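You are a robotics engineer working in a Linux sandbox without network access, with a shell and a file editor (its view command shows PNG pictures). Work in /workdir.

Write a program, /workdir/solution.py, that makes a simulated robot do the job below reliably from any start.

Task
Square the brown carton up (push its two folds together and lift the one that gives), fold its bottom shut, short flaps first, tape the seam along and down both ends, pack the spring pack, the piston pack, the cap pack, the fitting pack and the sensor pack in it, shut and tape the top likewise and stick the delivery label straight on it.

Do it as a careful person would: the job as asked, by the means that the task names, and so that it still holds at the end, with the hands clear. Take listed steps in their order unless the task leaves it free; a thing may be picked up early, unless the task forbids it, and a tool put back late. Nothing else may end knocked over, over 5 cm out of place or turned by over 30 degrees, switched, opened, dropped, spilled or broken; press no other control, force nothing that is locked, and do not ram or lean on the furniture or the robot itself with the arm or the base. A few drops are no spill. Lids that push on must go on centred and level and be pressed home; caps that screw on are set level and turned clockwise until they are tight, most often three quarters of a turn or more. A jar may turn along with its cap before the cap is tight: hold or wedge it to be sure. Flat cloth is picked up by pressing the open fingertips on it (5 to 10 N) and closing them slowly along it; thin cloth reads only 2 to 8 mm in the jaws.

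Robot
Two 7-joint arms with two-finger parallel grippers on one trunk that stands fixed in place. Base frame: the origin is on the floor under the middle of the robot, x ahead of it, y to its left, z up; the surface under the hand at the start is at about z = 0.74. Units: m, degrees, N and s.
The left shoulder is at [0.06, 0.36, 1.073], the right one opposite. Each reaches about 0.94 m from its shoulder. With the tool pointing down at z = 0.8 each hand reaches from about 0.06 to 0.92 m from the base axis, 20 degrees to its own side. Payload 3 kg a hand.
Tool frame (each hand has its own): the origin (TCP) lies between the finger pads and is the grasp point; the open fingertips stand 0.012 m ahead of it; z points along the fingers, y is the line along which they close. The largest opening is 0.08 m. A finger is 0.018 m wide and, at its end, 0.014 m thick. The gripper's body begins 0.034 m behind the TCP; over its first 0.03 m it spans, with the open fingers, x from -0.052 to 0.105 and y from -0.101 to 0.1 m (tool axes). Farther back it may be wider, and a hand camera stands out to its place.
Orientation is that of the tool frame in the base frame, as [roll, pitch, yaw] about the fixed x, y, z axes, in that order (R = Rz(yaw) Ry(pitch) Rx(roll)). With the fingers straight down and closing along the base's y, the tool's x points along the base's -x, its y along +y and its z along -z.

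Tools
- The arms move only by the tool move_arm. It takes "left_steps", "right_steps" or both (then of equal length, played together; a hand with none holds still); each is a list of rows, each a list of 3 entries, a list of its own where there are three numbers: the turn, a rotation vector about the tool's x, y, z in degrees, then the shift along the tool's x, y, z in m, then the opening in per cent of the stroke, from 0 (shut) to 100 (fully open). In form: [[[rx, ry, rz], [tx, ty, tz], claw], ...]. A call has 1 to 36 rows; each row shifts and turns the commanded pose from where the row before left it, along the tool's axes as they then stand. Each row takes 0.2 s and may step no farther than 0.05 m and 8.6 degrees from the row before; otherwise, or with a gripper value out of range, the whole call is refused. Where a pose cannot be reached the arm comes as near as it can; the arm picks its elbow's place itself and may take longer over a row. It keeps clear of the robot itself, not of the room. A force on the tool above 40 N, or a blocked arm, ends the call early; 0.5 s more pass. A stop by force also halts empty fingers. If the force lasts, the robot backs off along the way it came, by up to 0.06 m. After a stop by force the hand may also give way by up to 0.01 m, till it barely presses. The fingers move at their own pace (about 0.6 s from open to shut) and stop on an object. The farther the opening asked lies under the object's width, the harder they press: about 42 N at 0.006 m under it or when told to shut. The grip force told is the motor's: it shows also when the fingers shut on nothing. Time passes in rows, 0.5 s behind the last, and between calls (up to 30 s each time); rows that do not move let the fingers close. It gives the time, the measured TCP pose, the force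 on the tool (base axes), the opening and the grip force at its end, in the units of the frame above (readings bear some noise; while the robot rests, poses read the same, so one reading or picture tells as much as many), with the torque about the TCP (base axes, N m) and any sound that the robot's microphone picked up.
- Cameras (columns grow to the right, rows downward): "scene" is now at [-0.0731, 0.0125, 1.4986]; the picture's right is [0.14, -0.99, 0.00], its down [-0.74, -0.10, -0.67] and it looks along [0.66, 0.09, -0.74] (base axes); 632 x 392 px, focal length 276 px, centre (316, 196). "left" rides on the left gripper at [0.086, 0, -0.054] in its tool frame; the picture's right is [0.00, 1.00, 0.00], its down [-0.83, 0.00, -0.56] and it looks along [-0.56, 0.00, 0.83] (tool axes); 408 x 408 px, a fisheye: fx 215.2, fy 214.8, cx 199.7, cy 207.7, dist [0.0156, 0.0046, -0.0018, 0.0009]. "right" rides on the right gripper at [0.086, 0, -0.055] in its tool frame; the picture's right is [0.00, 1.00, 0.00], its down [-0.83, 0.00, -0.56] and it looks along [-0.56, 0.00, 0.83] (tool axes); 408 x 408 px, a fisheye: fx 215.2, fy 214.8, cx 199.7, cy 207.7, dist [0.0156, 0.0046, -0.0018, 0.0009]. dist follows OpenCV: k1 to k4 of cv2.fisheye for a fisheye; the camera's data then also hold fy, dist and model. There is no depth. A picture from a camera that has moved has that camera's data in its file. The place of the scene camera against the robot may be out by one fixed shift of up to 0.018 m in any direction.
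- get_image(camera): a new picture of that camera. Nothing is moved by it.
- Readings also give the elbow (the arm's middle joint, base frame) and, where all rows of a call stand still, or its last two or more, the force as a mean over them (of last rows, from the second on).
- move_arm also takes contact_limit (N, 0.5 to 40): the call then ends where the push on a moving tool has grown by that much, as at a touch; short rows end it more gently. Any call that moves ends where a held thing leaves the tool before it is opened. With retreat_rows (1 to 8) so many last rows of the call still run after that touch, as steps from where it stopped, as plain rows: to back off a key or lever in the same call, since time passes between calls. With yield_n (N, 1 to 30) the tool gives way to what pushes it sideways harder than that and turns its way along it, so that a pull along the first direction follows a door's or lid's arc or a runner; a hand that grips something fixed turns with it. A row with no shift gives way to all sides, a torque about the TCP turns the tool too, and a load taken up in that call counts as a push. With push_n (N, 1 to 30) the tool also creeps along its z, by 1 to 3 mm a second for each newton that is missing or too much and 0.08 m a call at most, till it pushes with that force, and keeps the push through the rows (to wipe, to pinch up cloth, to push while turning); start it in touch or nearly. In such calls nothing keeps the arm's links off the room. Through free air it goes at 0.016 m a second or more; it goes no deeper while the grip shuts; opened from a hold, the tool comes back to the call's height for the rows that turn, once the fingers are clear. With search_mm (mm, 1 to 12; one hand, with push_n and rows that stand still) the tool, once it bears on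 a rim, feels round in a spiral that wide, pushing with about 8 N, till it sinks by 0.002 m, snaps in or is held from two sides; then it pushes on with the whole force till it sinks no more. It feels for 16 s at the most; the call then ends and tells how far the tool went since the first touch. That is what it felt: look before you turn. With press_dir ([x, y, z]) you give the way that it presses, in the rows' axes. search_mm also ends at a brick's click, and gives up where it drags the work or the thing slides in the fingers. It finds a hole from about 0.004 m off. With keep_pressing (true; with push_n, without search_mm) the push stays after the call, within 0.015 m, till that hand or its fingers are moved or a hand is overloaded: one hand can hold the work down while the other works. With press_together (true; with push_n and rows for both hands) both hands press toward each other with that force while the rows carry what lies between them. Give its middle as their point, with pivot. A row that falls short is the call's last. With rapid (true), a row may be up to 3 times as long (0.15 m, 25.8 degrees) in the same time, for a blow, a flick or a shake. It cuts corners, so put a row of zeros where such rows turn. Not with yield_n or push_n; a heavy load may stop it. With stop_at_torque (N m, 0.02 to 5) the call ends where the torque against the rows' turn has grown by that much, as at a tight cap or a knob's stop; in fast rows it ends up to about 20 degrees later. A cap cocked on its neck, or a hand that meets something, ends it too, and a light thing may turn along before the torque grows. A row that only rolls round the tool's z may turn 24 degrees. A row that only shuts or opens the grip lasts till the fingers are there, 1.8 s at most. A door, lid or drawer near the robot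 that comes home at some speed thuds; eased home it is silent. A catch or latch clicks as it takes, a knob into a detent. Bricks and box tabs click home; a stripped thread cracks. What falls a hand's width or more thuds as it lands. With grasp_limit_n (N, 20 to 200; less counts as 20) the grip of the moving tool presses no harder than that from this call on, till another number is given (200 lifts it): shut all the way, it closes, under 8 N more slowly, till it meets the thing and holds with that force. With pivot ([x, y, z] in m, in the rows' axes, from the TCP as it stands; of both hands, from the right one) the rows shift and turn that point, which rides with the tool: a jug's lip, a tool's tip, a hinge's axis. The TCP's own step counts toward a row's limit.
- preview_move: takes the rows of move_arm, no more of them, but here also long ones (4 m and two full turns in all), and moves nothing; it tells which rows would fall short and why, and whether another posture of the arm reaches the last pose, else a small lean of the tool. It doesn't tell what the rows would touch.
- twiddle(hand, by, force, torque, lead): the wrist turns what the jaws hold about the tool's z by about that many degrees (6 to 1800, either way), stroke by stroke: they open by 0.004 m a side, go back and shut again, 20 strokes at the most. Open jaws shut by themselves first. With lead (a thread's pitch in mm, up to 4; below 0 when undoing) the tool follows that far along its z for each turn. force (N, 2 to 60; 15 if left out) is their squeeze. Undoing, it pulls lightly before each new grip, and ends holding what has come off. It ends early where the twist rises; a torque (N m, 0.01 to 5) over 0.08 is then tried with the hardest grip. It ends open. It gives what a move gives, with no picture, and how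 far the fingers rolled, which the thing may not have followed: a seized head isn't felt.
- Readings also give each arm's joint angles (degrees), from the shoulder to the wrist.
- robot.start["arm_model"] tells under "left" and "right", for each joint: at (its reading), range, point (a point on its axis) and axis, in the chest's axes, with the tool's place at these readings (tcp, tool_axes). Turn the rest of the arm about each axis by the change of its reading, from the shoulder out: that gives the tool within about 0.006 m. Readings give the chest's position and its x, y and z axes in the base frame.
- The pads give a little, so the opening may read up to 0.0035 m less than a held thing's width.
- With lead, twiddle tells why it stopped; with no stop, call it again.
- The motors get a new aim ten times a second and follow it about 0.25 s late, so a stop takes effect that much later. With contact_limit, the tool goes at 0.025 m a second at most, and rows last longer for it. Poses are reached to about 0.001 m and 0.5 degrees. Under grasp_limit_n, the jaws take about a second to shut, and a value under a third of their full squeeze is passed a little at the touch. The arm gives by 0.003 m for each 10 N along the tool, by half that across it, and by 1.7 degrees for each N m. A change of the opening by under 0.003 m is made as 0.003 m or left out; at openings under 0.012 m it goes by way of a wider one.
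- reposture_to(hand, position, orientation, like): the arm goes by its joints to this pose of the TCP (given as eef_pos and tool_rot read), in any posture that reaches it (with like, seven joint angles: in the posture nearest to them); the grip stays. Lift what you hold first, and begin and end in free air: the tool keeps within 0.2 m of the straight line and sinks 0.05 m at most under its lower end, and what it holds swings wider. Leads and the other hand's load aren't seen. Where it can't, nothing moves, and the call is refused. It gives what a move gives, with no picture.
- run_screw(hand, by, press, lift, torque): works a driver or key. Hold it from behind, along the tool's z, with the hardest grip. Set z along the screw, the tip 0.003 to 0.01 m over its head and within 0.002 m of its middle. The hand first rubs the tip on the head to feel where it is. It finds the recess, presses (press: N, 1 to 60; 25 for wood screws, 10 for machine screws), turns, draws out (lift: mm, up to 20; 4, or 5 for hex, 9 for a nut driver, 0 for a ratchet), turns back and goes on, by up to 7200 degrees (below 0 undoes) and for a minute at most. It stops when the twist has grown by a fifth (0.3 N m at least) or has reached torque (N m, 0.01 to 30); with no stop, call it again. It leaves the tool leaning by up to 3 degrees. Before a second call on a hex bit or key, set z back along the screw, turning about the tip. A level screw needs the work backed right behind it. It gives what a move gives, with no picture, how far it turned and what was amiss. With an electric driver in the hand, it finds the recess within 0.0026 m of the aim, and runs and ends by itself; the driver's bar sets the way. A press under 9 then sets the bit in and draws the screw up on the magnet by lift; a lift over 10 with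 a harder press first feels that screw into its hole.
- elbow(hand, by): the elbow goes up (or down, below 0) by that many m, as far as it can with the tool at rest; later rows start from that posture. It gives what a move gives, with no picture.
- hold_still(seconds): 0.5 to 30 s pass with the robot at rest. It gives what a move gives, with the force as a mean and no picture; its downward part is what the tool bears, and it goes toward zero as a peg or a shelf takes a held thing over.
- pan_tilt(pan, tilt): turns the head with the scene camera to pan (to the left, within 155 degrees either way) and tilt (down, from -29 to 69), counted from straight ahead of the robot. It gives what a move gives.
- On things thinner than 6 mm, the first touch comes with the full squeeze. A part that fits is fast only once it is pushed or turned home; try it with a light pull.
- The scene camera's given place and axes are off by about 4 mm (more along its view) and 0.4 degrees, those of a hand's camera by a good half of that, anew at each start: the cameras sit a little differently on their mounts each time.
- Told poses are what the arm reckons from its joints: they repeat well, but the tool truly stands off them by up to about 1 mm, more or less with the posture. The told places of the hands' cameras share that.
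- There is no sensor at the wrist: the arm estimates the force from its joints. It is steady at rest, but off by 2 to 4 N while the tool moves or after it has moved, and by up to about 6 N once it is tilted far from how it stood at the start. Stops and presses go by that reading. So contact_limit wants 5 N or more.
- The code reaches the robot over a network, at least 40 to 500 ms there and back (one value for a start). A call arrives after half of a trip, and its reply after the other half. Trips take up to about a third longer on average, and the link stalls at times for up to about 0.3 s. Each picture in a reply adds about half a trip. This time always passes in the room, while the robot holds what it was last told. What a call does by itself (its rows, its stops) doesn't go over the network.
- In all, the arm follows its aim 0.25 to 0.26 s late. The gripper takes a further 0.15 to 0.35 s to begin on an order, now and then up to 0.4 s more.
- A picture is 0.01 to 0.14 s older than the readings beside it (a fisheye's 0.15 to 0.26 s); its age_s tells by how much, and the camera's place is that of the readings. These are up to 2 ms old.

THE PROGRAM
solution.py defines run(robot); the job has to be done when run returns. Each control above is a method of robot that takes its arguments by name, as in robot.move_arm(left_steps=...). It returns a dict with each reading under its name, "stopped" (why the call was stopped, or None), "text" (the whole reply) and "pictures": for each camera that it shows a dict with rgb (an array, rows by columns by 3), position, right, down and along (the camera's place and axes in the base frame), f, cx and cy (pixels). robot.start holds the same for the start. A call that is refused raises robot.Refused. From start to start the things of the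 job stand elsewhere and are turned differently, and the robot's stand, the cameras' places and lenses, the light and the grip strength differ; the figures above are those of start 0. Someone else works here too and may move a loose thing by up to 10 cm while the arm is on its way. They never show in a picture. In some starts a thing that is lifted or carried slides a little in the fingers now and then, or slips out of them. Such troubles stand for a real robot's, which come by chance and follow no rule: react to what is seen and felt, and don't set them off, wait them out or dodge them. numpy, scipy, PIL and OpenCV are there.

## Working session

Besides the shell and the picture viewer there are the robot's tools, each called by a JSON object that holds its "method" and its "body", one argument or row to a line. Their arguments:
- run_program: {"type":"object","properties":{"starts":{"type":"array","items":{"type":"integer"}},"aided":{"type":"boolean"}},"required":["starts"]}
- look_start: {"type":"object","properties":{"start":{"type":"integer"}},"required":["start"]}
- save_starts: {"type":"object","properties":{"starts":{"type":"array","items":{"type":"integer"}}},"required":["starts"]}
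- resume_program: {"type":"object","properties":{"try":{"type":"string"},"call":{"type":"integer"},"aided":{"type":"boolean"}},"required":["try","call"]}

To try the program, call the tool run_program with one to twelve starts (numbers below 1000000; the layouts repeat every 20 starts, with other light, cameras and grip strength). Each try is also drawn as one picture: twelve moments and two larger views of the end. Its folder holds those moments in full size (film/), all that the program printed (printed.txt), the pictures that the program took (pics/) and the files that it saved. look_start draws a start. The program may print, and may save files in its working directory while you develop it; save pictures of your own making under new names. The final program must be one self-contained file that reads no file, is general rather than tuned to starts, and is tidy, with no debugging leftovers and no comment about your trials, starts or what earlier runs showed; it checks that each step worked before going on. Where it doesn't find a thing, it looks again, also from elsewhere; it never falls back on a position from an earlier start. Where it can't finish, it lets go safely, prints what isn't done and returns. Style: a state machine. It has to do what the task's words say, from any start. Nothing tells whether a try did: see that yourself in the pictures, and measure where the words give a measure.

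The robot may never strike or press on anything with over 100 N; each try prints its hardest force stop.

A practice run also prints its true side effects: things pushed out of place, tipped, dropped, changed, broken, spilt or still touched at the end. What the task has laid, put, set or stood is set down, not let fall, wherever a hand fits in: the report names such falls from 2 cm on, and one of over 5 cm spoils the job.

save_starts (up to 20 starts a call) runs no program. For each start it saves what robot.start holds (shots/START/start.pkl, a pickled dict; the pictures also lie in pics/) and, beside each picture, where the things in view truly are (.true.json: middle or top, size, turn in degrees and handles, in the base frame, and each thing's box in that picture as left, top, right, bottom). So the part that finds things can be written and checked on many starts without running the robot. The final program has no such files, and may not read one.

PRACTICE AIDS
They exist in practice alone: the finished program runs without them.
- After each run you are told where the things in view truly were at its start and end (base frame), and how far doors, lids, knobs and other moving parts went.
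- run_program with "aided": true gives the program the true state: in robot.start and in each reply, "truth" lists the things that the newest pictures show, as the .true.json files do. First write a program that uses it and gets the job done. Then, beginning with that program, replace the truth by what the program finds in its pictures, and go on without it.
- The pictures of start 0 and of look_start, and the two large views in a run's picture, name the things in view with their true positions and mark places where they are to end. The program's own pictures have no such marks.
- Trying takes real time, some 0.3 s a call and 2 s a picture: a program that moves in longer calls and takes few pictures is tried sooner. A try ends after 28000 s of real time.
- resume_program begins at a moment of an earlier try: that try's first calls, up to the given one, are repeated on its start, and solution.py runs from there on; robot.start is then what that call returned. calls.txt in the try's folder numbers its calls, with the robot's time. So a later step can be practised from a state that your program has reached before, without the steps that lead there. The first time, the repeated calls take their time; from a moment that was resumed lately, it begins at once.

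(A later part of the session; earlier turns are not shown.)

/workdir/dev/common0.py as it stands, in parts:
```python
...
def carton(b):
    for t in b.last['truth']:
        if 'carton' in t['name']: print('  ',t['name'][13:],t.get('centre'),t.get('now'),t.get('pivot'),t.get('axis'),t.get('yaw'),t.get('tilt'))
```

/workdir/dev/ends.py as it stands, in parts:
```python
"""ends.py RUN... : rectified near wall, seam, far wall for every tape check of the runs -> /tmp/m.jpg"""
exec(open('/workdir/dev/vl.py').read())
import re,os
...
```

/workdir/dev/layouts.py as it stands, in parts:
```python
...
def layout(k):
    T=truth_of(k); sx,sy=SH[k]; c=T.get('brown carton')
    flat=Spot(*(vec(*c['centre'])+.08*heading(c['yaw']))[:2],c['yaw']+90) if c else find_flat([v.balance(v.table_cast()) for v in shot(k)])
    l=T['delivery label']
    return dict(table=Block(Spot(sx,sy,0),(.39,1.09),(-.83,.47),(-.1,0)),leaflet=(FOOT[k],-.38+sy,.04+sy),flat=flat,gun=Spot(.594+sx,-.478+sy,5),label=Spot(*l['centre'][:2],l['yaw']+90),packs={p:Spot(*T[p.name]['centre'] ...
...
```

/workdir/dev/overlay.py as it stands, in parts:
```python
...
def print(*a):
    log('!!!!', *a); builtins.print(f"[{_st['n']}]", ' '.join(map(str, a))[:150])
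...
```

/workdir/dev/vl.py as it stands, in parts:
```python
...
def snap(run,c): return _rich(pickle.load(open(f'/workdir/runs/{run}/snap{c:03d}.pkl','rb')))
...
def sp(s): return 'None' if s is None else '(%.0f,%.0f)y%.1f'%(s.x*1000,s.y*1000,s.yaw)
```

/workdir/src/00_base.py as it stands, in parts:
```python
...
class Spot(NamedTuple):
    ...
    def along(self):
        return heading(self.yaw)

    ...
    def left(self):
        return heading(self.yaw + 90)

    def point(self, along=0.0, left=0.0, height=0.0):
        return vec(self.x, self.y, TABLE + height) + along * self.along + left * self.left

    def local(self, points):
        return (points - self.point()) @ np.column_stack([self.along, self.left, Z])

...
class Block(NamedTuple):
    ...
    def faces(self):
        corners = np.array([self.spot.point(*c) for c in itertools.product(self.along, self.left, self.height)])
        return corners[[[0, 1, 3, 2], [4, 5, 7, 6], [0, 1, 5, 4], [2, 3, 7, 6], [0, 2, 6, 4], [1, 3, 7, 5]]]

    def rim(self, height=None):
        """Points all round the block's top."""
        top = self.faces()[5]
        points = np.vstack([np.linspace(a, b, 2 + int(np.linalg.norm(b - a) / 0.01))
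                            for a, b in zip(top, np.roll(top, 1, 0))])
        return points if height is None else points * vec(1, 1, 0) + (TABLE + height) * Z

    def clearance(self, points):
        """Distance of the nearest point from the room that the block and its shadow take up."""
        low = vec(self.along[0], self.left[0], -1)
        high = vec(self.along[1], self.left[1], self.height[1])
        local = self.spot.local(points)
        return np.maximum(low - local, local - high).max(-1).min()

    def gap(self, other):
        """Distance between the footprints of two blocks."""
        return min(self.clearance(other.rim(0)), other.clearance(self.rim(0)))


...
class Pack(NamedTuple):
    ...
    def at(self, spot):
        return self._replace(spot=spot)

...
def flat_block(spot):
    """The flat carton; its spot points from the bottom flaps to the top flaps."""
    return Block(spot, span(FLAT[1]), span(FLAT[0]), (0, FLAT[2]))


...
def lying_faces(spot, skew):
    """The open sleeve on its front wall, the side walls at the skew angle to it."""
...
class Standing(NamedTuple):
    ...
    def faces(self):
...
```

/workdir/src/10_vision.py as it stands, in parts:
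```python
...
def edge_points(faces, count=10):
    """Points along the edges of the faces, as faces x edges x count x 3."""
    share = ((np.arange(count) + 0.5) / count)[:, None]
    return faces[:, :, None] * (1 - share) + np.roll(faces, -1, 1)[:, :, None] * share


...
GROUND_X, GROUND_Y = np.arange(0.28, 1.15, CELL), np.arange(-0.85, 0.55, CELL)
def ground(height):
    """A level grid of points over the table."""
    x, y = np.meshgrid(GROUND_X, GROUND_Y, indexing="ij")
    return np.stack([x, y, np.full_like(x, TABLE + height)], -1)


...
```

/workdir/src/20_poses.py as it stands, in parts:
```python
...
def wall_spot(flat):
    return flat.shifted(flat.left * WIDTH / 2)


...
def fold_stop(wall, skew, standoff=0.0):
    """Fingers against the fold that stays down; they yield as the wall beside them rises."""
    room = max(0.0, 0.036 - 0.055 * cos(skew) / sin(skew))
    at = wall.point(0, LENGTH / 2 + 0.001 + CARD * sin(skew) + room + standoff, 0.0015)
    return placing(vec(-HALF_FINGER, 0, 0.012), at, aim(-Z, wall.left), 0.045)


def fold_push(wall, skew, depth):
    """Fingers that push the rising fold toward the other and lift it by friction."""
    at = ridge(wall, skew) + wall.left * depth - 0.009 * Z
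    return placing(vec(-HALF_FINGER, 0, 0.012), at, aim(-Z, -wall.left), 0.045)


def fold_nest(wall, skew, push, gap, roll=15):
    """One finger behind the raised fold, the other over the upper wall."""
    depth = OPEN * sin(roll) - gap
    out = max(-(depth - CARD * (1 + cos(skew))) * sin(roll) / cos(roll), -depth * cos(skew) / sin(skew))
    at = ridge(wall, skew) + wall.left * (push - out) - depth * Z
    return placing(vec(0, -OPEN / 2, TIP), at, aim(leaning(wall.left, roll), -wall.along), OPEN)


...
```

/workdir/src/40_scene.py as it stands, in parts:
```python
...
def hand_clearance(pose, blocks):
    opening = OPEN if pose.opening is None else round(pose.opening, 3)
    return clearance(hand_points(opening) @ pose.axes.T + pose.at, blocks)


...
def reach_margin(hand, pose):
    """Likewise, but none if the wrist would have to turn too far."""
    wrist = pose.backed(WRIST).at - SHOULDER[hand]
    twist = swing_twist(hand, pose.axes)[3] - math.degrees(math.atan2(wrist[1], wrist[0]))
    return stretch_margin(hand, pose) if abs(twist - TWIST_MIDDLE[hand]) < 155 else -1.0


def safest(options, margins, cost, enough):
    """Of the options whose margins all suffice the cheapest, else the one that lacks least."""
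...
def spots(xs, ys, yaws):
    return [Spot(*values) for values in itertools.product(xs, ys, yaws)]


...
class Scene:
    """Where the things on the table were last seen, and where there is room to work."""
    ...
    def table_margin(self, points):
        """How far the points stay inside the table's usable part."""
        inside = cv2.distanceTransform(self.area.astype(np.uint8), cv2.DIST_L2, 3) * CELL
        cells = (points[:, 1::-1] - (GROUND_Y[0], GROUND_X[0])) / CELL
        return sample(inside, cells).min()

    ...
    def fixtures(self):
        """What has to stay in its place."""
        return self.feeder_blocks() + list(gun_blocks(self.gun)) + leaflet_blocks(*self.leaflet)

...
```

```bash
cd /workdir; for s in 52 46 45; do grep -E "SEE|SURVEY|!!!" runs/072_start$s/log.txt | head -14 | cut -c1-200; echo; done; cat src/10_vision.py
```

```text
   SEE gun (539,-476)y7.7 1
   SEE label (620,217)y-0.3
   SEE spring pack (422,126)y84.9 0.032
   SEE piston pack (620,87)y108.5 0.03
   SEE fitting pack (538,126)y112.0 0.03
   SEE sensor pack (453,306)y97.6 0.036
   SEE cap pack (478,224)y-7.3 0.042
   SURVEY True (772,-386,42) (630,-330)y8.0 (580,-180)y0.0 (560,-200)y25.0
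   SEE piston pack (618,82)y109.3 0.03
   SEE piston pack (701,92)y152.6 0.03
   SEE fitting pack (532,120)y110.6 0.03
   SEE fitting pack (535,123)y110.9 0.03
   SEE fitting pack (541,110)y110.4 0.03
   SEE carton (531,-97)y0.2 (-0.9) q0.83

   SEE gun (524,-678)y-173.7 1
   SEE label (764,66)y-0.2
   SEE spring pack (703,-46)y100.3 0.032
   SEE piston pack (572,66)y86.6 0.03
   SEE fitting pack (833,-71)y-3.0 0.03
   SEE sensor pack None None
   SEE cap pack (658,66)y91.8 0.042
   SURVEY False (920,-538,-106) None None None
   SEE gun (524,-677)y-174.1 1
   SEE label (764,65)y-0.3
   SEE spring pack (704,-46)y100.3 0.032
   SEE piston pack (572,66)y86.8 0.03
   SEE fitting pack (833,-71)y-0.7 0.03
   SEE sensor pack None None

   SEE gun (419,-626)y-174.6 1
   SEE label (672,148)y-7.7
   SEE spring pack (437,-44)y-24.4 0.032
   SEE piston pack (484,192)y163.7 0.03
   SEE fitting pack (534,83)y114.1 0.03
   SEE sensor pack None None
   SEE cap pack (748,-134)y83.3 0.042
   SURVEY False (848,-458,-30) None None None
   SEE gun (420,-627)y-174.2 1
   SEE label (672,148)y-7.6
   SEE spring pack (437,-44)y-23.9 0.032
   SEE piston pack (484,193)y164.1 0.03
   SEE fitting pack (534,83)y114.1 0.03
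   SEE sensor pack None None

# ------------------------------------------------------------------ vision

def ramp(values, zero, one):
    return np.clip((values - zero) / (one - zero), 0, 1).astype(np.float32)


def blur(image, sigma):
    return cv2.GaussianBlur(image.astype(np.float32), (0, 0), sigma)


def sample(image, pixels):
    pixels = pixels.astype(np.float32).reshape(len(pixels), -1, 2)
    return cv2.remap(image.astype(np.float32), pixels, None, cv2.INTER_LINEAR, borderValue=0)


def edge_points(faces, count=10):
    """Points along the edges of the faces, as faces x edges x count x 3."""
    share = ((np.arange(count) + 0.5) / count)[:, None]
    return faces[:, :, None] * (1 - share) + np.roll(faces, -1, 1)[:, :, None] * share


class View:
    """A picture of a hand camera, with the hand's own parts masked out."""

    def __init__(self, picture, hand_pose):
        self.picture = picture
        self.eye = np.array(picture["position"])
        self.axes = np.column_stack([picture[axis] for axis in ("right", "down", "along")])
        red, green, blue = np.moveaxis(np.log(blur(picture["rgb"], 0.8) + 2), -1, 0)
        self.warm, self.green = red - blue, green - (red + blue) / 2
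        self.light = (red + green + blue) / 3
        rows, columns = np.indices(red.shape)
        self.free = np.hypot(columns - picture["cx"], rows - picture["cy"]) < 1.07 * picture["f"]
        self.hide(hand_faces(hand_pose, finger_parts(hand_pose.opening) + [HAND_PARTS[0]]), 6)
        self.free[int(picture["cy"] + 0.68 * picture["f"]):] = False

    def project(self, points):
        x, y, z = np.moveaxis((points - self.eye) @ self.axes, -1, 0)
        radius = np.hypot(x, y) + 1e-9
        angle = np.arctan2(radius, z)
        bend = np.minimum(angle, 1.5) ** 2
        scale = angle * np.polyval([*self.picture["dist"][::-1], 1], bend) / radius
        return np.stack([self.picture["cx"] + self.picture["f"] * x * scale,
                         self.picture["cy"] + self.picture["fy"] * y * scale], -1)

    def silhouette(self, faces):
        mask = np.zeros(self.warm.shape, np.uint8)
        corners = np.concatenate([faces[:, :, None], edge_points(faces, 6)], 2)
        ahead = ((faces - self.eye) @ self.axes[:, 2] > 0).any(1)
        for outline in self.project(corners).reshape(len(faces), -1, 2)[ahead]:
            cv2.fillPoly(mask, [np.round(outline * 16).astype(np.int32)], 1, shift=4)
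        return mask

    def hide(self, faces, margin=2):
        self.free = self.free & (cv2.dilate(self.silhouette(faces), np.ones((2 * margin + 1,) * 2)) == 0)

    def table_cast(self):
        """The table's colour in this camera, found as the commonest one beside the card's."""
        pixels = self.project(ground(0))
        seen = sample(self.free, pixels) > 0.99
        warm, green = (sample(blur(c, 1.5), pixels)[seen] for c in (self.warm, self.green))
        guesses = np.arange(-0.4, 0.6, 0.005)
        votes = [sum(math.sqrt(np.sum(abs(warm - g - offset) < 0.025)) for offset in (0, 0, CARD_COLOUR[0]))
                 for g in guesses]
        table = abs(warm - guesses[np.argmax(votes)]) < 0.04
        return np.median(warm[table]), np.median(green[table])

    def balance(self, cast):
        """Counts colour and lightness from the table's."""
        self.warm = self.warm - cast[0]
        self.green = self.green - cast[1]
        table = self.free & (self.table() > 0.5)
        self.light = self.light - np.median(self.light[table if table.sum() > 500 else self.free])
        return self

    def table(self):
        return ramp(np.hypot(blur(self.warm, 1), blur(self.green, 1)), 0.08, 0.02)

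    def card(self):
        """How much each pixel is card; at the edges, as its share in the mix with what lies behind."""
        shade, rgb = ramp(self.warm, 0.04, 0.3), blur(self.picture["rgb"], 0.6)
        cores = [cv2.erode(core.astype(np.float32), np.ones((size, size))) for core, size in ((shade > 0.7, 3), (shade < 0.4, 7))]
        inner, outer = (blur(rgb * core[..., None], 3) / (blur(core, 3)[..., None] + 1e-6) for core in cores)
        tint = inner - outer * (inner * outer).sum(-1, keepdims=True) / ((outer ** 2).sum(-1, keepdims=True) + 1)
        share = np.clip((rgb * tint).sum(-1) / ((inner * tint).sum(-1) + 1), 0, 1)
        at_edge = (sum(cores) == 0) & (np.minimum(blur(cores[0], 3), blur(cores[1], 3)) > 0.004)
        return np.where(at_edge, share, shade)

    def tape(self):
        return ramp(self.warm, 0.42, 0.56)

    def dark(self):
        return ramp(self.light, -0.35, -1.0) * ramp(self.warm, 0.0, -0.1)

    def bright(self):
        return ramp(self.light, -0.1, 0.3) * ramp(self.warm, 0.05, -0.05)

    def paper(self):
        return ramp(blur(self.warm, 1), -0.02, -0.06) * ramp(blur(self.warm, 1), -0.2, -0.15)

    def white(self):
        return (ramp(self.warm, -0.01, -0.12) * ramp(self.warm, -0.34, -0.24)
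                * ramp(self.green, 0.12, 0.06) * ramp(self.light, -1.1, -0.8))

    def tinted(self, colour, on_card=False):
        """How much each pixel is of the colour, from 0 to 1; shaded card is itself rather warm."""
        least, full = 0.12, 0.6
        if on_card and colour[0] > 0:
            least = np.interp(self.light, [-1.0, -0.4], [0.5, 0.28])
            full = least + 0.3
        strength = math.hypot(*colour)
        along = (self.warm * colour[0] + self.green * colour[1]) / strength
        across = abs(self.warm * colour[1] - self.green * colour[0]) / strength
        return ramp(along / strength, least, full) * ramp(across - 0.12 * along, 0.14, 0.06)

    def red(self):
        return self.tinted(RED)

    def pack(self, colour, on_card):
        """The patches of a pack's colour, with the white labels inside them filled in."""
        if colour == WHITE:
            return self.white()
        tint = self.tinted(colour, on_card)
        core = ((tint > 0.55) & self.free).astype(np.uint8)
        filled = np.zeros_like(core)
        outlines, _ = cv2.findContours(cv2.morphologyEx(core, cv2.MORPH_CLOSE, np.ones((7, 7))),
                                       cv2.RETR_EXTERNAL, cv2.CHAIN_APPROX_SIMPLE)
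        for outline in outlines:
            cv2.fillConvexPoly(filled, cv2.convexHull(outline), 1)
        return np.maximum(blur(filled, 0.8), tint * cv2.dilate(filled, np.ones((7, 7))))


def layers(views, shade):
    """The views, each with a shade made of it."""
    return [(view, shade(view)) for view in views]


CELL = 0.004
GROUND_X, GROUND_Y = np.arange(0.28, 1.15, CELL), np.arange(-0.85, 0.55, CELL)


def ground(height):
    """A level grid of points over the table."""
    x, y = np.meshgrid(GROUND_X, GROUND_Y, indexing="ij")
    return np.stack([x, y, np.full_like(x, TABLE + height)], -1)


def plan_view(shaded, height):
    """The shades laid on a level grid, nearer views counting more."""
    points = ground(height)
    total, weights = 0, 1e-6
    for view, shade in shaded:
        pixels = view.project(points)
        weight = (sample(view.free, pixels) > 0.99) / np.linalg.norm(points - view.eye, axis=-1) ** 6
        total = total + weight * sample(shade, pixels)
        weights = weights + weight
    return (total / weights).astype(np.float32)


def peaks(plan, size, count):
    """The middles of the strongest patches of about that size."""
    cells = int(size / CELL) | 1
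    plan = blur(cv2.blur(plan, (cells, cells)), 2)
    for _ in range(count):
        i, j = np.unravel_index(plan.argmax(), plan.shape)
        if plan[i, j] < 0.03:
            return
        yield GROUND_X[i], GROUND_Y[j]
        plan[max(0, i - cells // 2):i + cells // 2, max(0, j - cells // 2):j + cells // 2] = 0


def trace(view, shade, model, values, reach, offsets):
    """For the model's outline in a view: edge strength across it, and how it moves with the values."""
    faces = model(*values)
    pixels = view.project(edge_points(faces))
    tangent = np.gradient(pixels, axis=2).reshape(-1, 2)
    pixels = pixels.reshape(-1, 2)
    length = np.linalg.norm(tangent, axis=1) + 1e-9
    normal = tangent[:, ::-1] * vec(1, -1) / length[:, None]
    inside = sample(view.silhouette(faces), pixels[:, None] + vec(-2, 2)[:, None] * normal[:, None])
    normal *= np.sign(inside[:, 0] - inside[:, 1])[:, None]
    clear = sample(view.free, pixels[:, None] + vec(-3, 0, 3)[:, None] * normal[:, None]).min(1) > 0.99
    used = clear & (abs(inside[:, 0] - inside[:, 1]) > 0.8)
    if not used.any():
        return np.zeros((0, len(offsets))), np.zeros((0, len(values))), np.zeros(0)
    lines = pixels[used, None] + offsets[:, None] * normal[used, None]
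    step = [sample(shade, lines + side * 1.8 * normal[used, None]) for side in (-1, 1)]
    strength = np.clip(step[0] - step[1], 0, 1) * sample(view.free, lines)
    motion = [20 * ((view.project(edge_points(model(*(values + nudge / 20)))).reshape(-1, 2) - pixels) * normal).sum(1)
              for nudge in np.diag(reach)]
    return strength, np.array(motion).T[used], length[used]


def along_rows(table, offsets, wanted):
    """Each row of the table, whose columns belong to the offsets, read at the wanted offset."""
    place = np.interp(wanted, offsets, np.linspace(0, len(offsets) - 1.001, len(offsets)))
    rows, low = np.arange(len(table)), place.astype(int)
    return table[rows, low] * (low + 1 - place) + table[rows, low + 1] * (place - low)


def settle(strength, motion, weight, gaps, width):
    """The change of all values at once that draws the outline onto the edges close to it."""
    change = np.zeros(motion.shape[1])
    damping = 0.02 * weight.sum()
    for _ in range(6):
        left = gaps - (motion @ change)[:, None]
        pull = strength * np.exp(-(left / width) ** 2 / 2)
        weighted = motion.T * weight / (pull.sum(1) + 1)
        change += np.linalg.solve(weighted * pull.sum(1) @ motion + damping * np.eye(len(change)),
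                                  weighted @ (pull * left).sum(1) - damping * change)
    return np.clip(change, -1, 1)


def fit(shaded, model, guess, reach, levels=5):
    """Moves a model's outline onto the edges of a shade, in ever finer searches.

    The first three values (x, y, yaw) are searched together, further ones each by itself.
    Returns the values and the share of the outline that lies on an edge.
    """
    values, reach = vec(*guess), vec(*reach)
    offsets = np.arange(-40, 40.1, 0.5)
    steps = np.linspace(-1, 1, 7)
    groups = [[0, 1, 2]] + [[k] for k in range(3, len(values))]
    quality = 0.0
    for level in range(levels):
        narrowed = reach * vec(*[0.5] * 3, *[0.7] * (len(values) - 3)) ** level
        traces = [trace(view, shade, model, values, narrowed, offsets) for view, shade in shaded]
        strength, motion, weight = (np.concatenate(part) for part in zip(*traces))
        if weight.sum() < 25:
            return values, 0.0
        width = max(0.5, abs(motion[:, :2]).max() / 6)
        smooth = cv2.GaussianBlur(strength.astype(np.float32), (41, 1), 2 * width)
        change = np.zeros(len(values))
        for group in groups:
            trials = np.tile(change, (len(steps) ** len(group), 1))
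            trials[:, group] = list(itertools.product(steps, repeat=len(group)))
            score = along_rows(smooth, offsets, trials @ motion.T) @ weight
            change = trials[np.argmax(score - 0.002 * weight.sum() * (trials ** 2).sum(1))]
        change += settle(strength, motion, weight, offsets - (motion @ change)[:, None], width + 1)
        values += change * narrowed
        quality = ramp(along_rows(cv2.dilate(strength, np.ones((1, 3))), offsets, motion @ change), 0.1, 0.45) @ weight / weight.sum()
    return values, quality


def search(shaded, model, seeds, reach):
    """The best fit from many first guesses."""
    rough = sorted((fit(shaded, model, seed, reach, 2) for seed in seeds), key=lambda f: -f[1])
    fine = [fit(shaded, model, values, vec(*reach) / 2) for values, _ in rough[:4]]
    return max(fine, key=lambda f: f[1], default=(None, 0.0))


def best_spot(shaded, faces, guess, seeds, reach):
    """The spot whose faces fit, near the guess if that fits well, else anywhere; and how well."""
    def model(*values):
        return faces(Spot(*values))
    best = search(shaded, model, [guess] if guess else [], reach)
    if best[1] < 0.8:
        best = max(best, search(shaded, model, seeds(), reach), key=lambda f: f[1])
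    return (Spot(*best[0]), best[1]) if best[1] >= 0.6 else (None, 0.0)


def find_flat(views, guess=None):
    card = layers(views, View.card)

    def seeds():
        return [(x, y, yaw) for x, y in peaks(plan_view(card, FLAT[2]), 0.3, 1) for yaw in range(-45, 46, 15)]
    return best_spot(card, lambda s: flat_block(s).faces(), guess, seeds, (0.045, 0.045, 10))[0]


def find_gun(views, guess=None):
    """The gun's spot, or None, and which side is up: the hub (1) or the plate (-1)."""
    red = layers(views, View.red)

    def attempt(side):
        def seeds():
            return [(x - along * cos(yaw), y - along * sin(yaw), yaw) for x, y in peaks(plan_view(red, 0.04), 0.05, 3)
                    for yaw in range(-180, 180, 30) for along in (0.037, -0.1)]
        return *best_spot(red, lambda s: gun_faces(s, side), guess, seeds, (0.02, 0.02, 18)), side
    best = attempt(1)
    return (best if best[1] > 0.85 else max(best, attempt(-1), key=lambda f: f[1]))[::2]


def find_label(views, allowed, guess=None):
    """The label on its feeder: a bright sheet with a dark surround."""
    bright = layers(views, View.bright)

    def seeds():
        surround = blur(plan_view(layers(views, View.dark), FEEDER[2]), 8)
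        plan = np.sqrt(blur(plan_view(bright, FEEDER[2]), 6) * surround) * allowed
        return [(x + dx, y, yaw) for x, y in peaks(plan, 0.08, 2) for dx in (-0.03, 0) for yaw in (-30, 0, 30)]
    return best_spot(bright, lambda s: label_block(s, FEEDER[2]).faces(), guess, seeds, (0.025, 0.025, 18))[0]


def find_label_on(views, guess, height):
    """The label where it sticks on the card."""
    white = layers(views, lambda view: 1 - view.card())
    return best_spot(white, lambda s: label_block(s, height).faces(), guess, list, (0.025, 0.025, 18))[0]


def find_pack(views, ways, allowed):
    """Of the ways in which a pack may lie, the one that the views show, with its spot; or None."""
    patches = layers(views, lambda view: view.pack(ways[0].colour, ways[0].floor > 0))

    def attempt(pack):
        def seeds():
            places = peaks(plan_view(patches, pack.floor + 0.7 * pack.height) * allowed, pack.length, 3)
            return [(x, y, yaw) for x, y in places for yaw in range(0, 180, 30)]
        spot, quality = best_spot(patches, lambda s: pack.at(s).block().faces(), pack.spot, seeds, (0.018, 0.018, 18))
        if spot and pack.spot:
            spot = spot._replace(yaw=pack.spot.yaw + wrap(spot.yaw - pack.spot.yaw, 180))
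        return pack.at(spot), quality
    pack = max(map(attempt, ways), key=lambda f: f[1])[0]
    return pack if pack.spot else None


def find_packed(view, ways, box, others):
    """Likewise for a pack in the box, among others whose labels are as white as it may be."""
    view = copy.copy(view)
    for other in others * (ways[0].colour == WHITE):
        view.hide(other.block().faces(), 0)
    inside = (abs(box.local(ground(0))[..., :2]) < vec(LENGTH, WIDTH) / 2).all(-1)
    pack = find_pack([view], ways, inside)
    return pack if pack and (abs(box.local(pack.spot.point())[:2]) < vec(LENGTH, WIDTH) / 2).all() else None


def tape_cover(views, box, upright):
    """How much of the far end, the seam and the near end the views show to be taped."""
    top, end = HINGE[upright] + CARD, LENGTH / 2 + CARD
    stretches = (((end, top - 0.03), (end, top - 0.008), box.along), ((0.11, top), (-0.11, top), Z),
                 ((-end, top - 0.008), (-end, top - 0.03), -box.along))
    shares = []
    for first, last, normal in stretches:
        points = np.array([[box.point(along, left, height) for left in (-0.008, 0, 0.008)]
                           for along, height in np.linspace(first, last, 20)])
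        view = max(views, key=lambda v: unit(v.eye - points.mean((0, 1))) @ normal)
        shares.append(np.mean(sample(view.tape(), view.project(points)) > 0.4))
    return shares


def find_carton(views, faces, guess, shapes, spread):
    """Fits the carton's spot and some angles, of which the first set is the likeliest.

    Returns the spot, the angles and the fit's quality.
    """
    card = layers(views, View.card)

    def model(x, y, yaw, *angles):
        return faces(Spot(x, y, yaw), *angles)

    def centred(x, y, yaw, angles):
        middle = model(0, 0, yaw, *angles).mean((0, 1))
        return x - middle[0], y - middle[1], yaw, *angles
    reach = vec(0.024, 0.024, 8, *spread)
    best = search(card, model, [(*guess, *shapes[0])], reach)
    if best[1] < 0.8:
        seeds = [centred(x, y, guess.yaw + turned, angles) for x, y in peaks(plan_view(card, 0.06), 0.2, 1)
                 for turned in range(-80, 90, 20) for angles in shapes]
        best = max(best, search(card, model, seeds + [(*guess, *angles) for angles in shapes], 1.6 * reach),
                   key=lambda f: f[1])
    values, quality = fit(card, model, best[0], reach / 4)
    return Spot(*values[:3]), values[3:], quality


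def table_area(views):
    """The cells of the level grid that lie on the table: the hull of all that has its colour."""
    table = cv2.morphologyEx((plan_view(layers(views, View.table), 0) > 0.5).astype(np.uint8), cv2.MORPH_OPEN, np.ones((5, 5)))
    _, labels, stats, _ = cv2.connectedComponentsWithStats(table)
    i, j = np.nonzero((stats[labels, cv2.CC_STAT_AREA] > 600) & (table > 0))
    area = np.zeros_like(table)
    if len(i):
        cv2.fillConvexPoly(area, cv2.convexHull(np.column_stack([j, i])), 1)
    return area


def find_leaflet(views, area):
    """The leaflet's foot as (x, lowest y, highest y), or None."""
    paper = cv2.morphologyEx((plan_view(layers(views, View.paper), 0) * area > 0.5).astype(np.uint8),
                             cv2.MORPH_OPEN, np.ones((2, 3)))
    count, labels, stats, _ = cv2.connectedComponentsWithStats(paper)
    wide = [k for k in range(1, count) if stats[k, cv2.CC_STAT_WIDTH] * CELL > 0.25
            and stats[k, cv2.CC_STAT_HEIGHT] * CELL > 0.08]
    if not wide:
        return None
    sheet = labels == max(wide, key=lambda k: stats[k, cv2.CC_STAT_AREA])
    columns = np.flatnonzero(sheet.any(0))
    feet = GROUND_X[sheet.argmax(0)[columns]]
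    foot = np.percentile(feet, 30)
    width = GROUND_Y[columns[abs(feet - foot) < 0.025]]
    return foot, width.min(), width.max()
```

```bash
cd /workdir && cat dev/vl.py; cat dev/mock.py | head -60; ls runs/072_start52 | head -30; ./lg 072_start52 0 80 | cut -c1-220 | tail -50
```

```text
import sys,glob,pickle,time
for f in ('00_base','10_vision','20_poses','30_arms','40_scene','50_job'): exec(compile(open(f'/workdir/src/{f}.py').read(),f,'exec'))
np.set_printoptions(linewidth=250,suppress=True,precision=3)
def _rich(o):
    if isinstance(o, tuple) and len(o) == 3 and isinstance(o[0], str) and o[0] == '@': return globals()[o[1]](*[_rich(x) for x in o[2]])
    if isinstance(o, (tuple, list)): return type(o)(_rich(x) for x in o)
    if type(o) is dict: return {k: _rich(v) for k, v in o.items()}
    return o
def load(run,*calls):
    out=[]
    for c in calls:
        for f in sorted(glob.glob(f'/workdir/runs/{run}/v{c:03d}?.pkl')):
            pic,poses,cast=pickle.load(open(f,'rb')); me,other=_rich(poses)
            v=View(dict(pic,rgb=cv2.imdecode(pic['rgb'],1)),me); v.hide(hand_faces(other,HAND_PARTS)); out.append(v.balance(cast))
    return out
def snap(run,c): return _rich(pickle.load(open(f'/workdir/runs/{run}/snap{c:03d}.pkl','rb')))
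def draw(path,views,faces,k=1.5):
    ims=[]
    for view in views:
        im=cv2.resize(np.clip(view.picture['rgb']*1.25*(0.6+0.4*view.free[...,None]),0,255).astype(np.uint8),None,fx=k,fy=k,interpolation=cv2.INTER_CUBIC)
        for f in faces:
            for o in view.project(np.concatenate([f[:,:,None],edge_points(f,6)],2)).reshape(len(f),-1,2):
                cv2.polylines(im,[np.round((o*k+(k-1)/2)*16).astype(np.int32)],True,(0,255,255),1,cv2.LINE_AA,4)
        ims.append(im[:int(374*k)])
    cv2.imwrite(path,np.hstack(ims)[...,::-1])
def sp(s): return 'None' if s is None else '(%.0f,%.0f)y%.1f'%(s.x*1000,s.y*1000,s.yaw)
import sys,traceback; sys.path.insert(0,'/workdir/dev')
from kin import ARM
__name__='x'
exec(open('/workdir/dev/layouts.py').read())
for f in ('20_poses','30_arms','40_scene','50_job'): exec(compile(open(f'/workdir/src/{f}.py').read(),f,'exec'))
def swivel(h,q):
    p,R,P,A=ARM[h].fk(q); s=P[1]; w=P[4]; e=P[3]; u=unit(w-s); up=unit(Z-u*u[2]); out=np.cross(up,u)*SIDE[h]
    return math.degrees(math.atan2((e-s)@out,(e-s)@up))
class Mock:
    class Refused(Exception): pass
    def __init__(s):
        s.start=pickle.load(open('/workdir/shots/0/start.pkl','rb')); s.r={k:v for k,v in s.start.items()}; s.t=0; s.n=0
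        s.q={h:ARM[h].q0 for h in HANDS}; s.p={h:Pose(vec(*s.r[h+'_eef_pos']),DOWN,.08) for h in HANDS}
    def where(s): return '>'.join(f'{f.name}:{f.lineno}' for f in traceback.extract_stack() if f.filename=='50_job' and f.name not in('run','<lambda>'))
    def move_arm(s,**k):
        s.n+=1; N=max(len(k.get(h+'_steps',[])) for h in HANDS); assert 0<N<=36; s.t+=.2*N+.8; bad={}; hh=ag=1
        for i in range(N):
          for h in HANDS:
            if h+'_steps' not in k: continue
            r,t,o=k[h+'_steps'][i]; assert np.linalg.norm(r)<8.6 and np.linalg.norm(t)<.05,(r,t,s.where())
            p=s.p[h]; p=s.p[h]=Pose(p.at+p.axes@t,p.axes@turn(vec(*r),1),o*.0008)
            A=ARM[h]; q,e=A.ik(p.at,p.axes,s.q[h],2,w=.5); q,e=A.ik(p.at,p.axes,q,12); s.q[h]=q
            if e>.003: bad[h]=(round(e,3),np.round(p.at,2),np.round(q))
          C=[]
          for h in HANDS:
            p_,R_,P_,A_=ARM[h].fk(s.q[h]); ch=[P_[1],P_[2],P_[3],P_[4],p_-.207*R_[:,2],p_-.12*R_[:,2]]
            C.append(np.vstack([np.linspace(a,b,15) for a,b in zip(ch,ch[1:])]))
          ag=min(ag,cKDTree(C[0]).query(C[1])[0].min())
          P=[hand_points(round(s.p[h].opening,2))@s.p[h].axes.T+s.p[h].at for h in HANDS]
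          if np.linalg.norm(s.p['left'].at-s.p['right'].at)<.35: hh=min(hh,cKDTree(P[0]).query(P[1])[0].min())
          for h,pts in zip(HANDS,P):
            c=clearance(pts,job.scene.fixtures()[:2]+job.scene.fixtures()[5:]) if job.scene.gun else 1
            if min(c,pts[:,2].min()-TABLE+.001)<0: bad['hit'+h]=round(c,3),round(pts[:,2].min(),3)
          if job.done==6 and 'slide' not in s.where():
            c=Block(job.box.spot,span(.247),span(.167),(0,.107)).clearance(np.vstack(P))
            if c<.002: bad['box']=round(c,3)
        if ag<.185: bad['armgap']=round(ag,3),round(swivel('right',s.q['right']))
        if hh<.015: bad['hands']=round(hh,3)
        if bad: print('  ',s.where(),str(bad).replace('np.float64',''))
        for h in HANDS:
            p=s.p[h]; s.r.update({h+'_eef_pos':p.at,h+'_tool_rot':Rotation.from_matrix(p.axes).as_euler('xyz',degrees=True),h+'_opening':p.opening if p.opening>0 or not job.has_gun else .022,h+'_joint angles':s.q[h],h+'_gripper_force':20,h+'_ft_force':(0,SIDE[h]*20,0) if 'roll_box' in s.where() else (0,0,5)})
        s.r['stopped']='touch' if 'press' in s.where() and 'contact_limit' in k else None
        return dict(s.r)
    def hold_still(s,seconds): s.t+=seconds; return dict(s.r)
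    def reposture_to(s,hand,**k):
        print('   ease',hand,s.where(),np.round(s.q[hand])); p=s.p[hand]; s.q[hand]=ARM[hand].ik(p.at,p.axes,k['like'])[0]; print('      ->',np.round(s.q[hand]),round(swivel(hand,s.q[hand]))); s.t+=3; s.r[hand+'_joint angles']=s.q[hand]; return dict(s.r)
from scipy.spatial import cKDTree
pics=[0]
def look(s,*h): pics[0]+=len(h); return [type('V',(),{'hide':lambda *a:0})()]*len(h)
Arms.look=look; Arms.bear_down=lambda *a:0; Job.tack=lambda s:15; Arms.grip=lambda s,h,*a: s.jaws(h,0.0)
find_carton=lambda v,f,g,a,sp:(g,a[0],1); find_gun=lambda v,g:(g,1); find_label=lambda v,a,g:g; find_label_on=lambda v,g,h:g; tape_cover=lambda *a:[1]
find_packed=lambda v,p,b,t:None
Scene.find_packs=lambda s,v,n:list(n)
def survey(s,v):
    s.leaflet=L['leaflet']; s.gun=L['gun']; s.label=L['label']; s.packs={p.name:p.at(sp) for p,sp in L['packs'].items()}; s.carton=(L['flat'],flat_block(L['flat']).faces())
    t=L['table']; g=ground(0); loc=t.spot.local(g)
    s.area=((loc[...,0]>t.along[0])&(loc[...,1]>t.left[0])&(loc[...,1]<t.left[1])&(g[...,0]<s.leaflet[0])).astype(np.uint8)
    s.opening,s.work,s.taping=s.opening_spot(),s.work_spot(),s.taping_spot(); return True
Scene.survey=survey
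for k in map(int,sys.argv[1:]):
calls.txt
f008_survey.jpg
f011_pack_pis.jpg
f021_pack_pis.jpg
f024_pack_fit.jpg
f027_pack_fit.jpg
f037_pack_fit.jpg
f041_carton.jpg
f050_carton.jpg
f059_carton.jpg
f068_carton.jpg
f077_carton.jpg
f079_trouble.jpg
f087_carton.jpg
f089_trouble.jpg
f097_carton.jpg
f099_trouble.jpg
f107_carton.jpg
f109_trouble.jpg
f118_carton.jpg
film
film.png
log.txt
pics
printed.txt
snap000.pkl
snap008.pkl
snap021.pkl
snap024.pkl
snap037.pkl
28 76s restage>pick:1673 L(536,122,797)
29 78s restage>pick:1673 L(535,122,767)
30 80s grip>jaws:1673 L(535,122,767) o41.8/31N
31 82s restage>pick:1673 L(535,122,787) o41.8/30N fitting=(534,123,775)y111
32 83s go>travel:1673 L(540,109,792) o41.8/30N fitting=(539,111,780)y111
33 86s make_room>restage:1673 L(539,109,767) o41.8/31N STOP row 1 (left hand): touchi fitting=(539,111,755)y111
34 87s restage>jaws:1673 L(539,110,767)
35 89s make_room>restage:1673 L(540,110,896)
 SEE fitting pack (541,110)y110.4 0.03
==== clear (call 37, real 154 s)
==== align (call 37, real 154 s)
38 94s go_both>travel:1679 L(438,15,1140) R(436,-192,1140) 
 SEE carton (531,-97)y0.2 (-0.9) q0.83
42 101s go_both>travel:1686 L(500,260,1099) R(532,-176,791)
43 102s press:1687 R(532,-176,776)
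44 104s press:1687 R(532,-176,765) miss12/0 STOP row 1 (right hand): touch
45 105s press:1687 R(532,-176,765)F(0,2,7) miss3/0
46 111s :1688 R(630,-329,765)F(-2,3,8) miss3/0 C=(614,-222,742)y-91
==== align (call 46, real 180 s)
47 115s go_both>travel:1679 L(518,-160,1140) R(548,-366,1139) red_tape_gun=(554,-549,769)y-24
 SEE carton (616,-229)y-1.6 (5.3) q0.88
51 121s go_both>travel:1686 L(498,260,1100) R(616,-309,791) miss2/0
52 123s press:1687 R(616,-309,777) miss3/0
53 124s press:1687 R(616,-309,765) miss12/0 STOP row 1 (right hand): touch
54 126s press:1687 R(615,-309,765)F(0,-0,7) miss3/0
55 128s :1688 R(630,-328,765)F(-2,2,9) miss3/0 red_tape_gun=(555,-558,769)y-27
==== align (call 55, real 200 s)
56 132s go_both>travel:1679 L(518,-160,1140) R(548,-365,1140)
 SEE carton (623,-240)y0.6 (3.8) q0.89
60 138s go_both>travel:1686 L(501,260,1099) R(624,-320,790)
61 140s press:1687 R(624,-320,776)
62 141s press:1687 R(623,-321,765) miss11/0 STOP row 1 (right hand): touch
63 142s press:1687 R(625,-320,765)F(-4,-1,8) miss4/0
64 145s :1688 R(631,-328,765)F(-3,2,9) miss4/0 red_tape_gun=(556,-562,769)y-28
==== align (call 64, real 223 s)
65 149s go_both>travel:1679 L(519,-161,1140) R(549,-366,1140)
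 SEE carton (628,-243)y1.5 (3.3) q0.91
69 156s go_both>travel:1686 L(501,260,1098) R(630,-322,791)
70 157s press:1687 R(630,-322,776)
71 159s press:1687 R(629,-323,765) miss11/0 STOP row 1 (right hand): touch
72 160s press:1687 R(631,-323,765)F(-4,1,10) miss3/0
73 162s :1688 R(632,-329,765)F(-2,4,8) miss4/0
==== align (call 73, real 243 s)
74 167s go_both>travel:1679 L(518,-159,1140) R(548,-366,1140)
 SEE carton (628,-245)y2.5 (2.5) q0.87
==== crack (call 77, real 252 s)
78 173s go_both>travel:1700 L(623,-108,780) R(648,-540,804)F(-0,-1,7) miss25/1 q(-27,35,10,112,-11,34,-102) STOP row 12 (right hand): the force on the tool passed its limit at 45 N (the readings are from after th red_tap
     red_tape_gun=(555,-569,769)y-30t1
!!!! Trouble in state crack: row 12 (right hand): the force on the tool passed its limit at 45 N (the readings are from after the stop)
80 175s release:1512 L(623,-108,809) R(647,-540,834)
```

```bash
cd /workdir && cat > /tmp/o.py <<'E'
exec(open('/workdir/dev/vl.py').read())
d=snap('072_start52',8); s=Scene(); vars(s).update(d['scene'])
fx=s.fixtures()
def margins(flat):
    wall = wall_spot(flat)
    yield s.table_margin(wall.point()[None]) - 0.07
    yield reach_margin("left", fold_stop(wall, 2))
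    for pose in (fold_nest(wall, 10, -0.015, 0.006), fold_stop(wall, 88, 0.01), fold_push(wall, 2, -0.008)):
        yield hand_clearance(pose, fx) + 0.004
    yield clearance(flat_block(flat).rim(0), fx)
    yield clearance(edge_points(lying_faces(wall, 122)).reshape(-1, 3), fx)
print(s.carton[0], s.leaflet)
for sp_ in [s.opening]+spots([.56,.58,.6,.62],[-.2,-.17,-.15,-.13,-.1],[0]): print(sp(sp_),np.round(list(margins(sp_)),3))
cv2.imwrite('/tmp/area.png',cv2.resize((s.area*255).astype(np.uint8)[::-1,::-1],None,fx=2,fy=2))
print(GROUND_X[s.area.any(1)][[0,-1]],GROUND_Y[s.area.any(0)][[0,-1]])
E
python3 /tmp/o.py; sed -n 1,40p dev/layouts.py
```

```text
Spot(x=np.float64(0.5238323075016008), y=np.float64(-0.16957553831783737), yaw=np.float64(-0.5386450343945574)) (np.float64(0.7720000000000005), np.float64(-0.38599999999999957), np.float64(0.042000000000000814))
(630,-330)y8.0 [0.076 0.062 0.011 0.079 0.004 0.002 0.007]
(560,-200)y0.0 [ 0.132  0.174 -0.017  0.017 -0.018  0.002  0.069]
(560,-170)y0.0 [ 0.132  0.191 -0.005 -0.007  0.001  0.028  0.051]
(560,-150)y0.0 [ 0.132  0.201 -0.005 -0.007  0.009  0.046  0.04 ]
(560,-130)y0.0 [ 0.132  0.211 -0.001 -0.007  0.009  0.063  0.028]
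(560,-100)y0.0 [ 0.132  0.225  0.024 -0.015  0.009  0.057  0.007]
(580,-200)y0.0 [ 0.113  0.158 -0.019 -0.003 -0.016  0.002  0.062]
(580,-170)y0.0 [ 0.113  0.174 -0.005 -0.01   0.001  0.028  0.051]
(580,-150)y0.0 [ 0.113  0.184 -0.005 -0.01   0.009  0.046  0.04 ]
(580,-130)y0.0 [ 0.113  0.194 -0.004 -0.01   0.009  0.062  0.028]
(580,-100)y0.0 [ 0.113  0.207  0.022 -0.016  0.009  0.056  0.007]
(600,-200)y0.0 [ 0.094  0.142 -0.019 -0.003 -0.016  0.002  0.042]
(600,-170)y0.0 [ 0.094  0.157 -0.006 -0.01   0.001  0.028  0.042]
(600,-150)y0.0 [ 0.094  0.167 -0.005 -0.01   0.009  0.042  0.04 ]
(600,-130)y0.0 [ 0.094  0.176 -0.004 -0.01   0.009  0.042  0.028]
(600,-100)y0.0 [ 0.094  0.189  0.019 -0.016  0.009  0.042  0.025]
(620,-200)y0.0 [ 0.075  0.125 -0.011 -0.003 -0.018  0.002  0.022]
(620,-170)y0.0 [ 0.075  0.14  -0.006 -0.01   0.001  0.022  0.022]
(620,-150)y0.0 [ 0.075  0.15  -0.005 -0.01   0.009  0.022  0.022]
(620,-130)y0.0 [ 0.075  0.159 -0.004 -0.01   0.009  0.022  0.022]
(620,-100)y0.0 [ 0.075  0.172  0.022 -0.016  0.009  0.022  0.022]
[0.336 0.768] [-0.83   0.458]
exec(open('/workdir/dev/tv.py').read())
SH={0:(0,0),1:(.15,-.1),2:(.05,-.05),3:(.15,-.05),4:(.1,.05),5:(0,-.1),6:(.1,-.15),7:(-.05,-.05),8:(.1,-.1),9:(.1,-.05),10:(0,0),11:(.05,-.15),12:(-.05,0),13:(.05,-.05),14:(0,-.1),15:(.1,-.05),16:(.1,-.1),17:(.05,0),18:(.1,0),19:(.05,-.1)}
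FOOT=[.82,.972,.848,.968,.924,.848,.912,.752,.932,.892,.836,.88,.768,.888,.82,.916,.944,.908,.944,.908]
def layout(k):
    T=truth_of(k); sx,sy=SH[k]; c=T.get('brown carton')
    flat=Spot(*(vec(*c['centre'])+.08*heading(c['yaw']))[:2],c['yaw']+90) if c else find_flat([v.balance(v.table_cast()) for v in shot(k)])
    l=T['delivery label']
    return dict(table=Block(Spot(sx,sy,0),(.39,1.09),(-.83,.47),(-.1,0)),leaflet=(FOOT[k],-.38+sy,.04+sy),flat=flat,gun=Spot(.594+sx,-.478+sy,5),label=Spot(*l['centre'][:2],l['yaw']+90),packs={p:Spot(*T[p.name]['centre'][:2],T[p.name]['yaw']) for p in PACKS})
COL=dict(zip(PACKS,[(200,200,0),(0,0,255),(120,120,120),(0,160,0),(255,120,0)]))
def P(p): return (int((0.55-p[1])*400),int((1.12-p[0])*400))
def poly(im,b,c,t=1): cv2.polylines(im,[np.array([P(p) for p in b.faces()[5]])],True,c,t)
def plan(k,L):
    im=np.full((340,540,3),255,np.uint8)
    poly(im,L['table'],(0,0,0)); f,a,b=L['leaflet']; poly(im,Block(Spot(0,0,0),(f,f+.1),(a,b),(0,0)),(150,150,150))
    poly(im,flat_block(L['flat']),(160,100,30),2); [poly(im,b,(255,0,0)) for b in gun_blocks(L['gun'])]
    poly(im,feeder_block(L['label']),(0,0,0),2); poly(im,label_block(L['label'],.075),(0,0,0))
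    for p,s in L['packs'].items(): poly(im,p.at(s).block(),COL[p],2)
    cv2.drawMarker(im,P((.6,-.17)),(255,0,255)); cv2.putText(im,str(k),(5,30),0,1,(0,0,0),2)
    return im
if __name__=='__main__':
    save([plan(k,layout(k)) for k in range(20)],4,s=.85)
```

View /workdir/runs/072_start52/f008_survey.jpg

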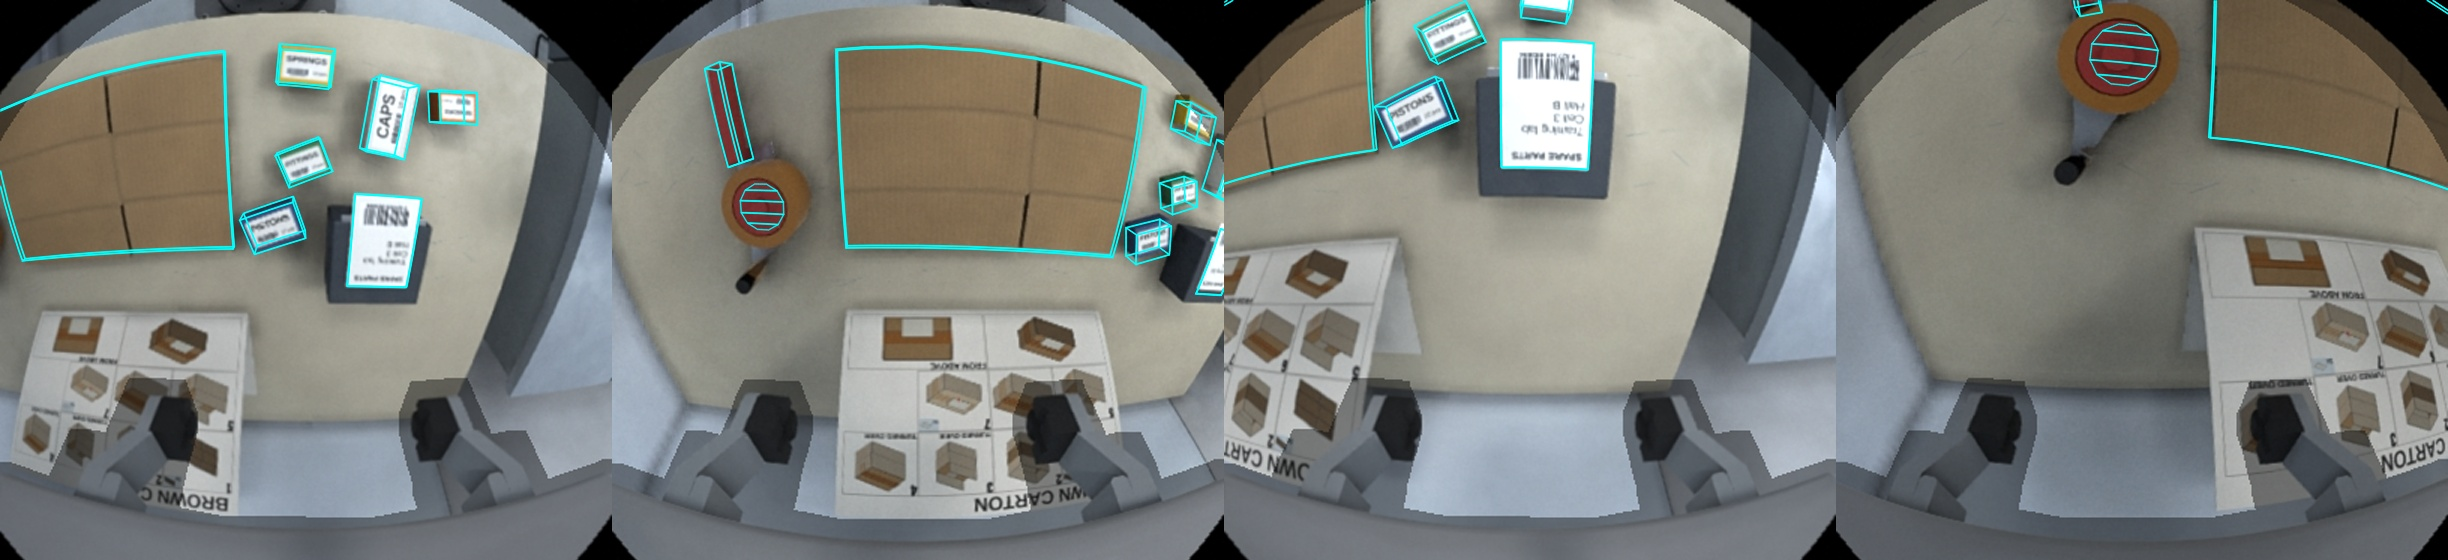

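```bash
cd /workdir && cat > /tmp/o.py <<'E'
exec(open('/workdir/dev/vl.py').read())
exec(open('/workdir/dev/layouts.py').read().split("if __name__")[0])
for f in ('20_poses','30_arms','40_scene','50_job'): exec(compile(open(f'/workdir/src/{f}.py').read(),f,'exec'))
def scene(k):
    L=layout(k); s=Scene()
    s.leaflet=L['leaflet']; s.gun=L['gun']; s.label=L['label']; s.packs={p.name:p.at(sp) for p,sp in L['packs'].items()}; s.carton=(L['flat'],flat_block(L['flat']).faces())
    t=L['table']; g=ground(0); loc=t.spot.local(g)
    s.area=((loc[...,0]>t.along[0])&(loc[...,1]>t.left[0])&(loc[...,1]<t.left[1])&(g[...,0]<s.leaflet[0])).astype(np.uint8)
    return s
def margins(s,flat):
    wall = wall_spot(flat); fx=s.fixtures()
    yield s.table_margin(wall.point()[None]) - 0.07
    yield reach_margin("left", fold_stop(wall, 2))
    for pose in (fold_nest(wall, 10, -0.015, 0.006), fold_stop(wall, 88, 0.01), fold_push(wall, 2, -0.008)):
        yield hand_clearance(pose, fx) + 0.004
    yield min(flat_block(flat).gap(b) for b in fx)
    yield clearance(edge_points(lying_faces(wall, 122)).reshape(-1, 3), fx)
if __name__=='__main__':
  for k in range(20):
    s=scene(k); now=s.carton[0]
    for xs,yaws in ((np.arange(0.56, 0.72, 0.01),(0,-8,8)),(np.arange(0.53, 0.72, 0.01),(0,-8,8,-15,15))):
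        o,m=safest(spots(xs, np.arange(-0.36, -0.04, 0.005), yaws),lambda f:margins(s,f),lambda s: abs(s.x - 0.59) + abs(s.y - now.y) + 0.003 * abs(s.yaw), 0.015)
        print(k,sp(o),np.round(list(margins(s,o)),3))
        if m>=.015: break
E
time python3 /tmp/o.py
```

```text
0 (560,-125)y8.0 [0.084 0.237 0.011 0.014 0.009 0.057 0.014]
0 (540,-160)y0.0 [0.075 0.213 0.017 0.042 0.019 0.047 0.044]
1 (630,-265)y0.0 [0.02  0.081 0.041 0.055 0.019 0.044 0.044]
2 (590,-210)y0.0 [0.077 0.145 0.017 0.07  0.019 0.047 0.062]
3 (630,-215)y0.0 [0.02  0.109 0.041 0.055 0.019 0.044 0.044]
4 (590,-115)y0.0 [0.027 0.192 0.041 0.103 0.018 0.044 0.088]
5 (560,-255)y-8.0 [0.105 0.118 0.031 0.014 0.013 0.033 0.067]
5 (540,-260)y0.0 [0.075 0.154 0.017 0.056 0.019 0.047 0.063]
6 (590,-315)y0.0 [0.027 0.081 0.041 0.047 0.018 0.044 0.044]
7 (560,-175)y8.0 [0.124 0.211 0.009 0.01  0.009 0.031 0.008]
7 (530,-205)y-8.0 [0.126 0.171 0.015 0.009 0.011 0.035 0.03 ]
8 (590,-265)y0.0 [0.027 0.113 0.041 0.035 0.018 0.044 0.016]
9 (590,-215)y0.0 [0.027 0.142 0.041 0.121 0.018 0.044 0.086]
10 (560,-150)y-8.0 [0.105 0.175 0.03  0.021 0.018 0.038 0.065]
11 (590,-295)y0.0 [0.077 0.094 0.017 0.028 0.023 0.062 0.018]
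12 (580,-130)y8.0 [0.12  0.218 0.002 0.001 0.009 0.028 0.016]
12 (530,-130)y15.0 [0.095 0.278 0.008 0.018 0.009 0.049 0.01 ]
13 (590,-210)y0.0 [0.077 0.145 0.017 0.039 0.019 0.047 0.042]
14 (560,-225)y8.0 [0.084 0.182 0.011 0.015 0.009 0.046 0.014]
14 (540,-260)y0.0 [0.075 0.154 0.017 0.037 0.019 0.047 0.039]
15 (590,-215)y0.0 [0.027 0.142 0.041 0.047 0.018 0.044 0.044]
16 (590,-265)y0.0 [0.027 0.113 0.041 0.094 0.018 0.044 0.06 ]
17 (590,-160)y0.0 [0.077 0.171 0.017 0.026 0.019 0.047 0.025]
18 (590,-165)y0.0 [0.027 0.168 0.041 0.052 0.018 0.044 0.055]
19 (590,-260)y0.0 [0.077 0.116 0.017 0.066 0.019 0.047 0.057]
real	1m7.145s
user	1m6.844s
sys	0m0.353s
```

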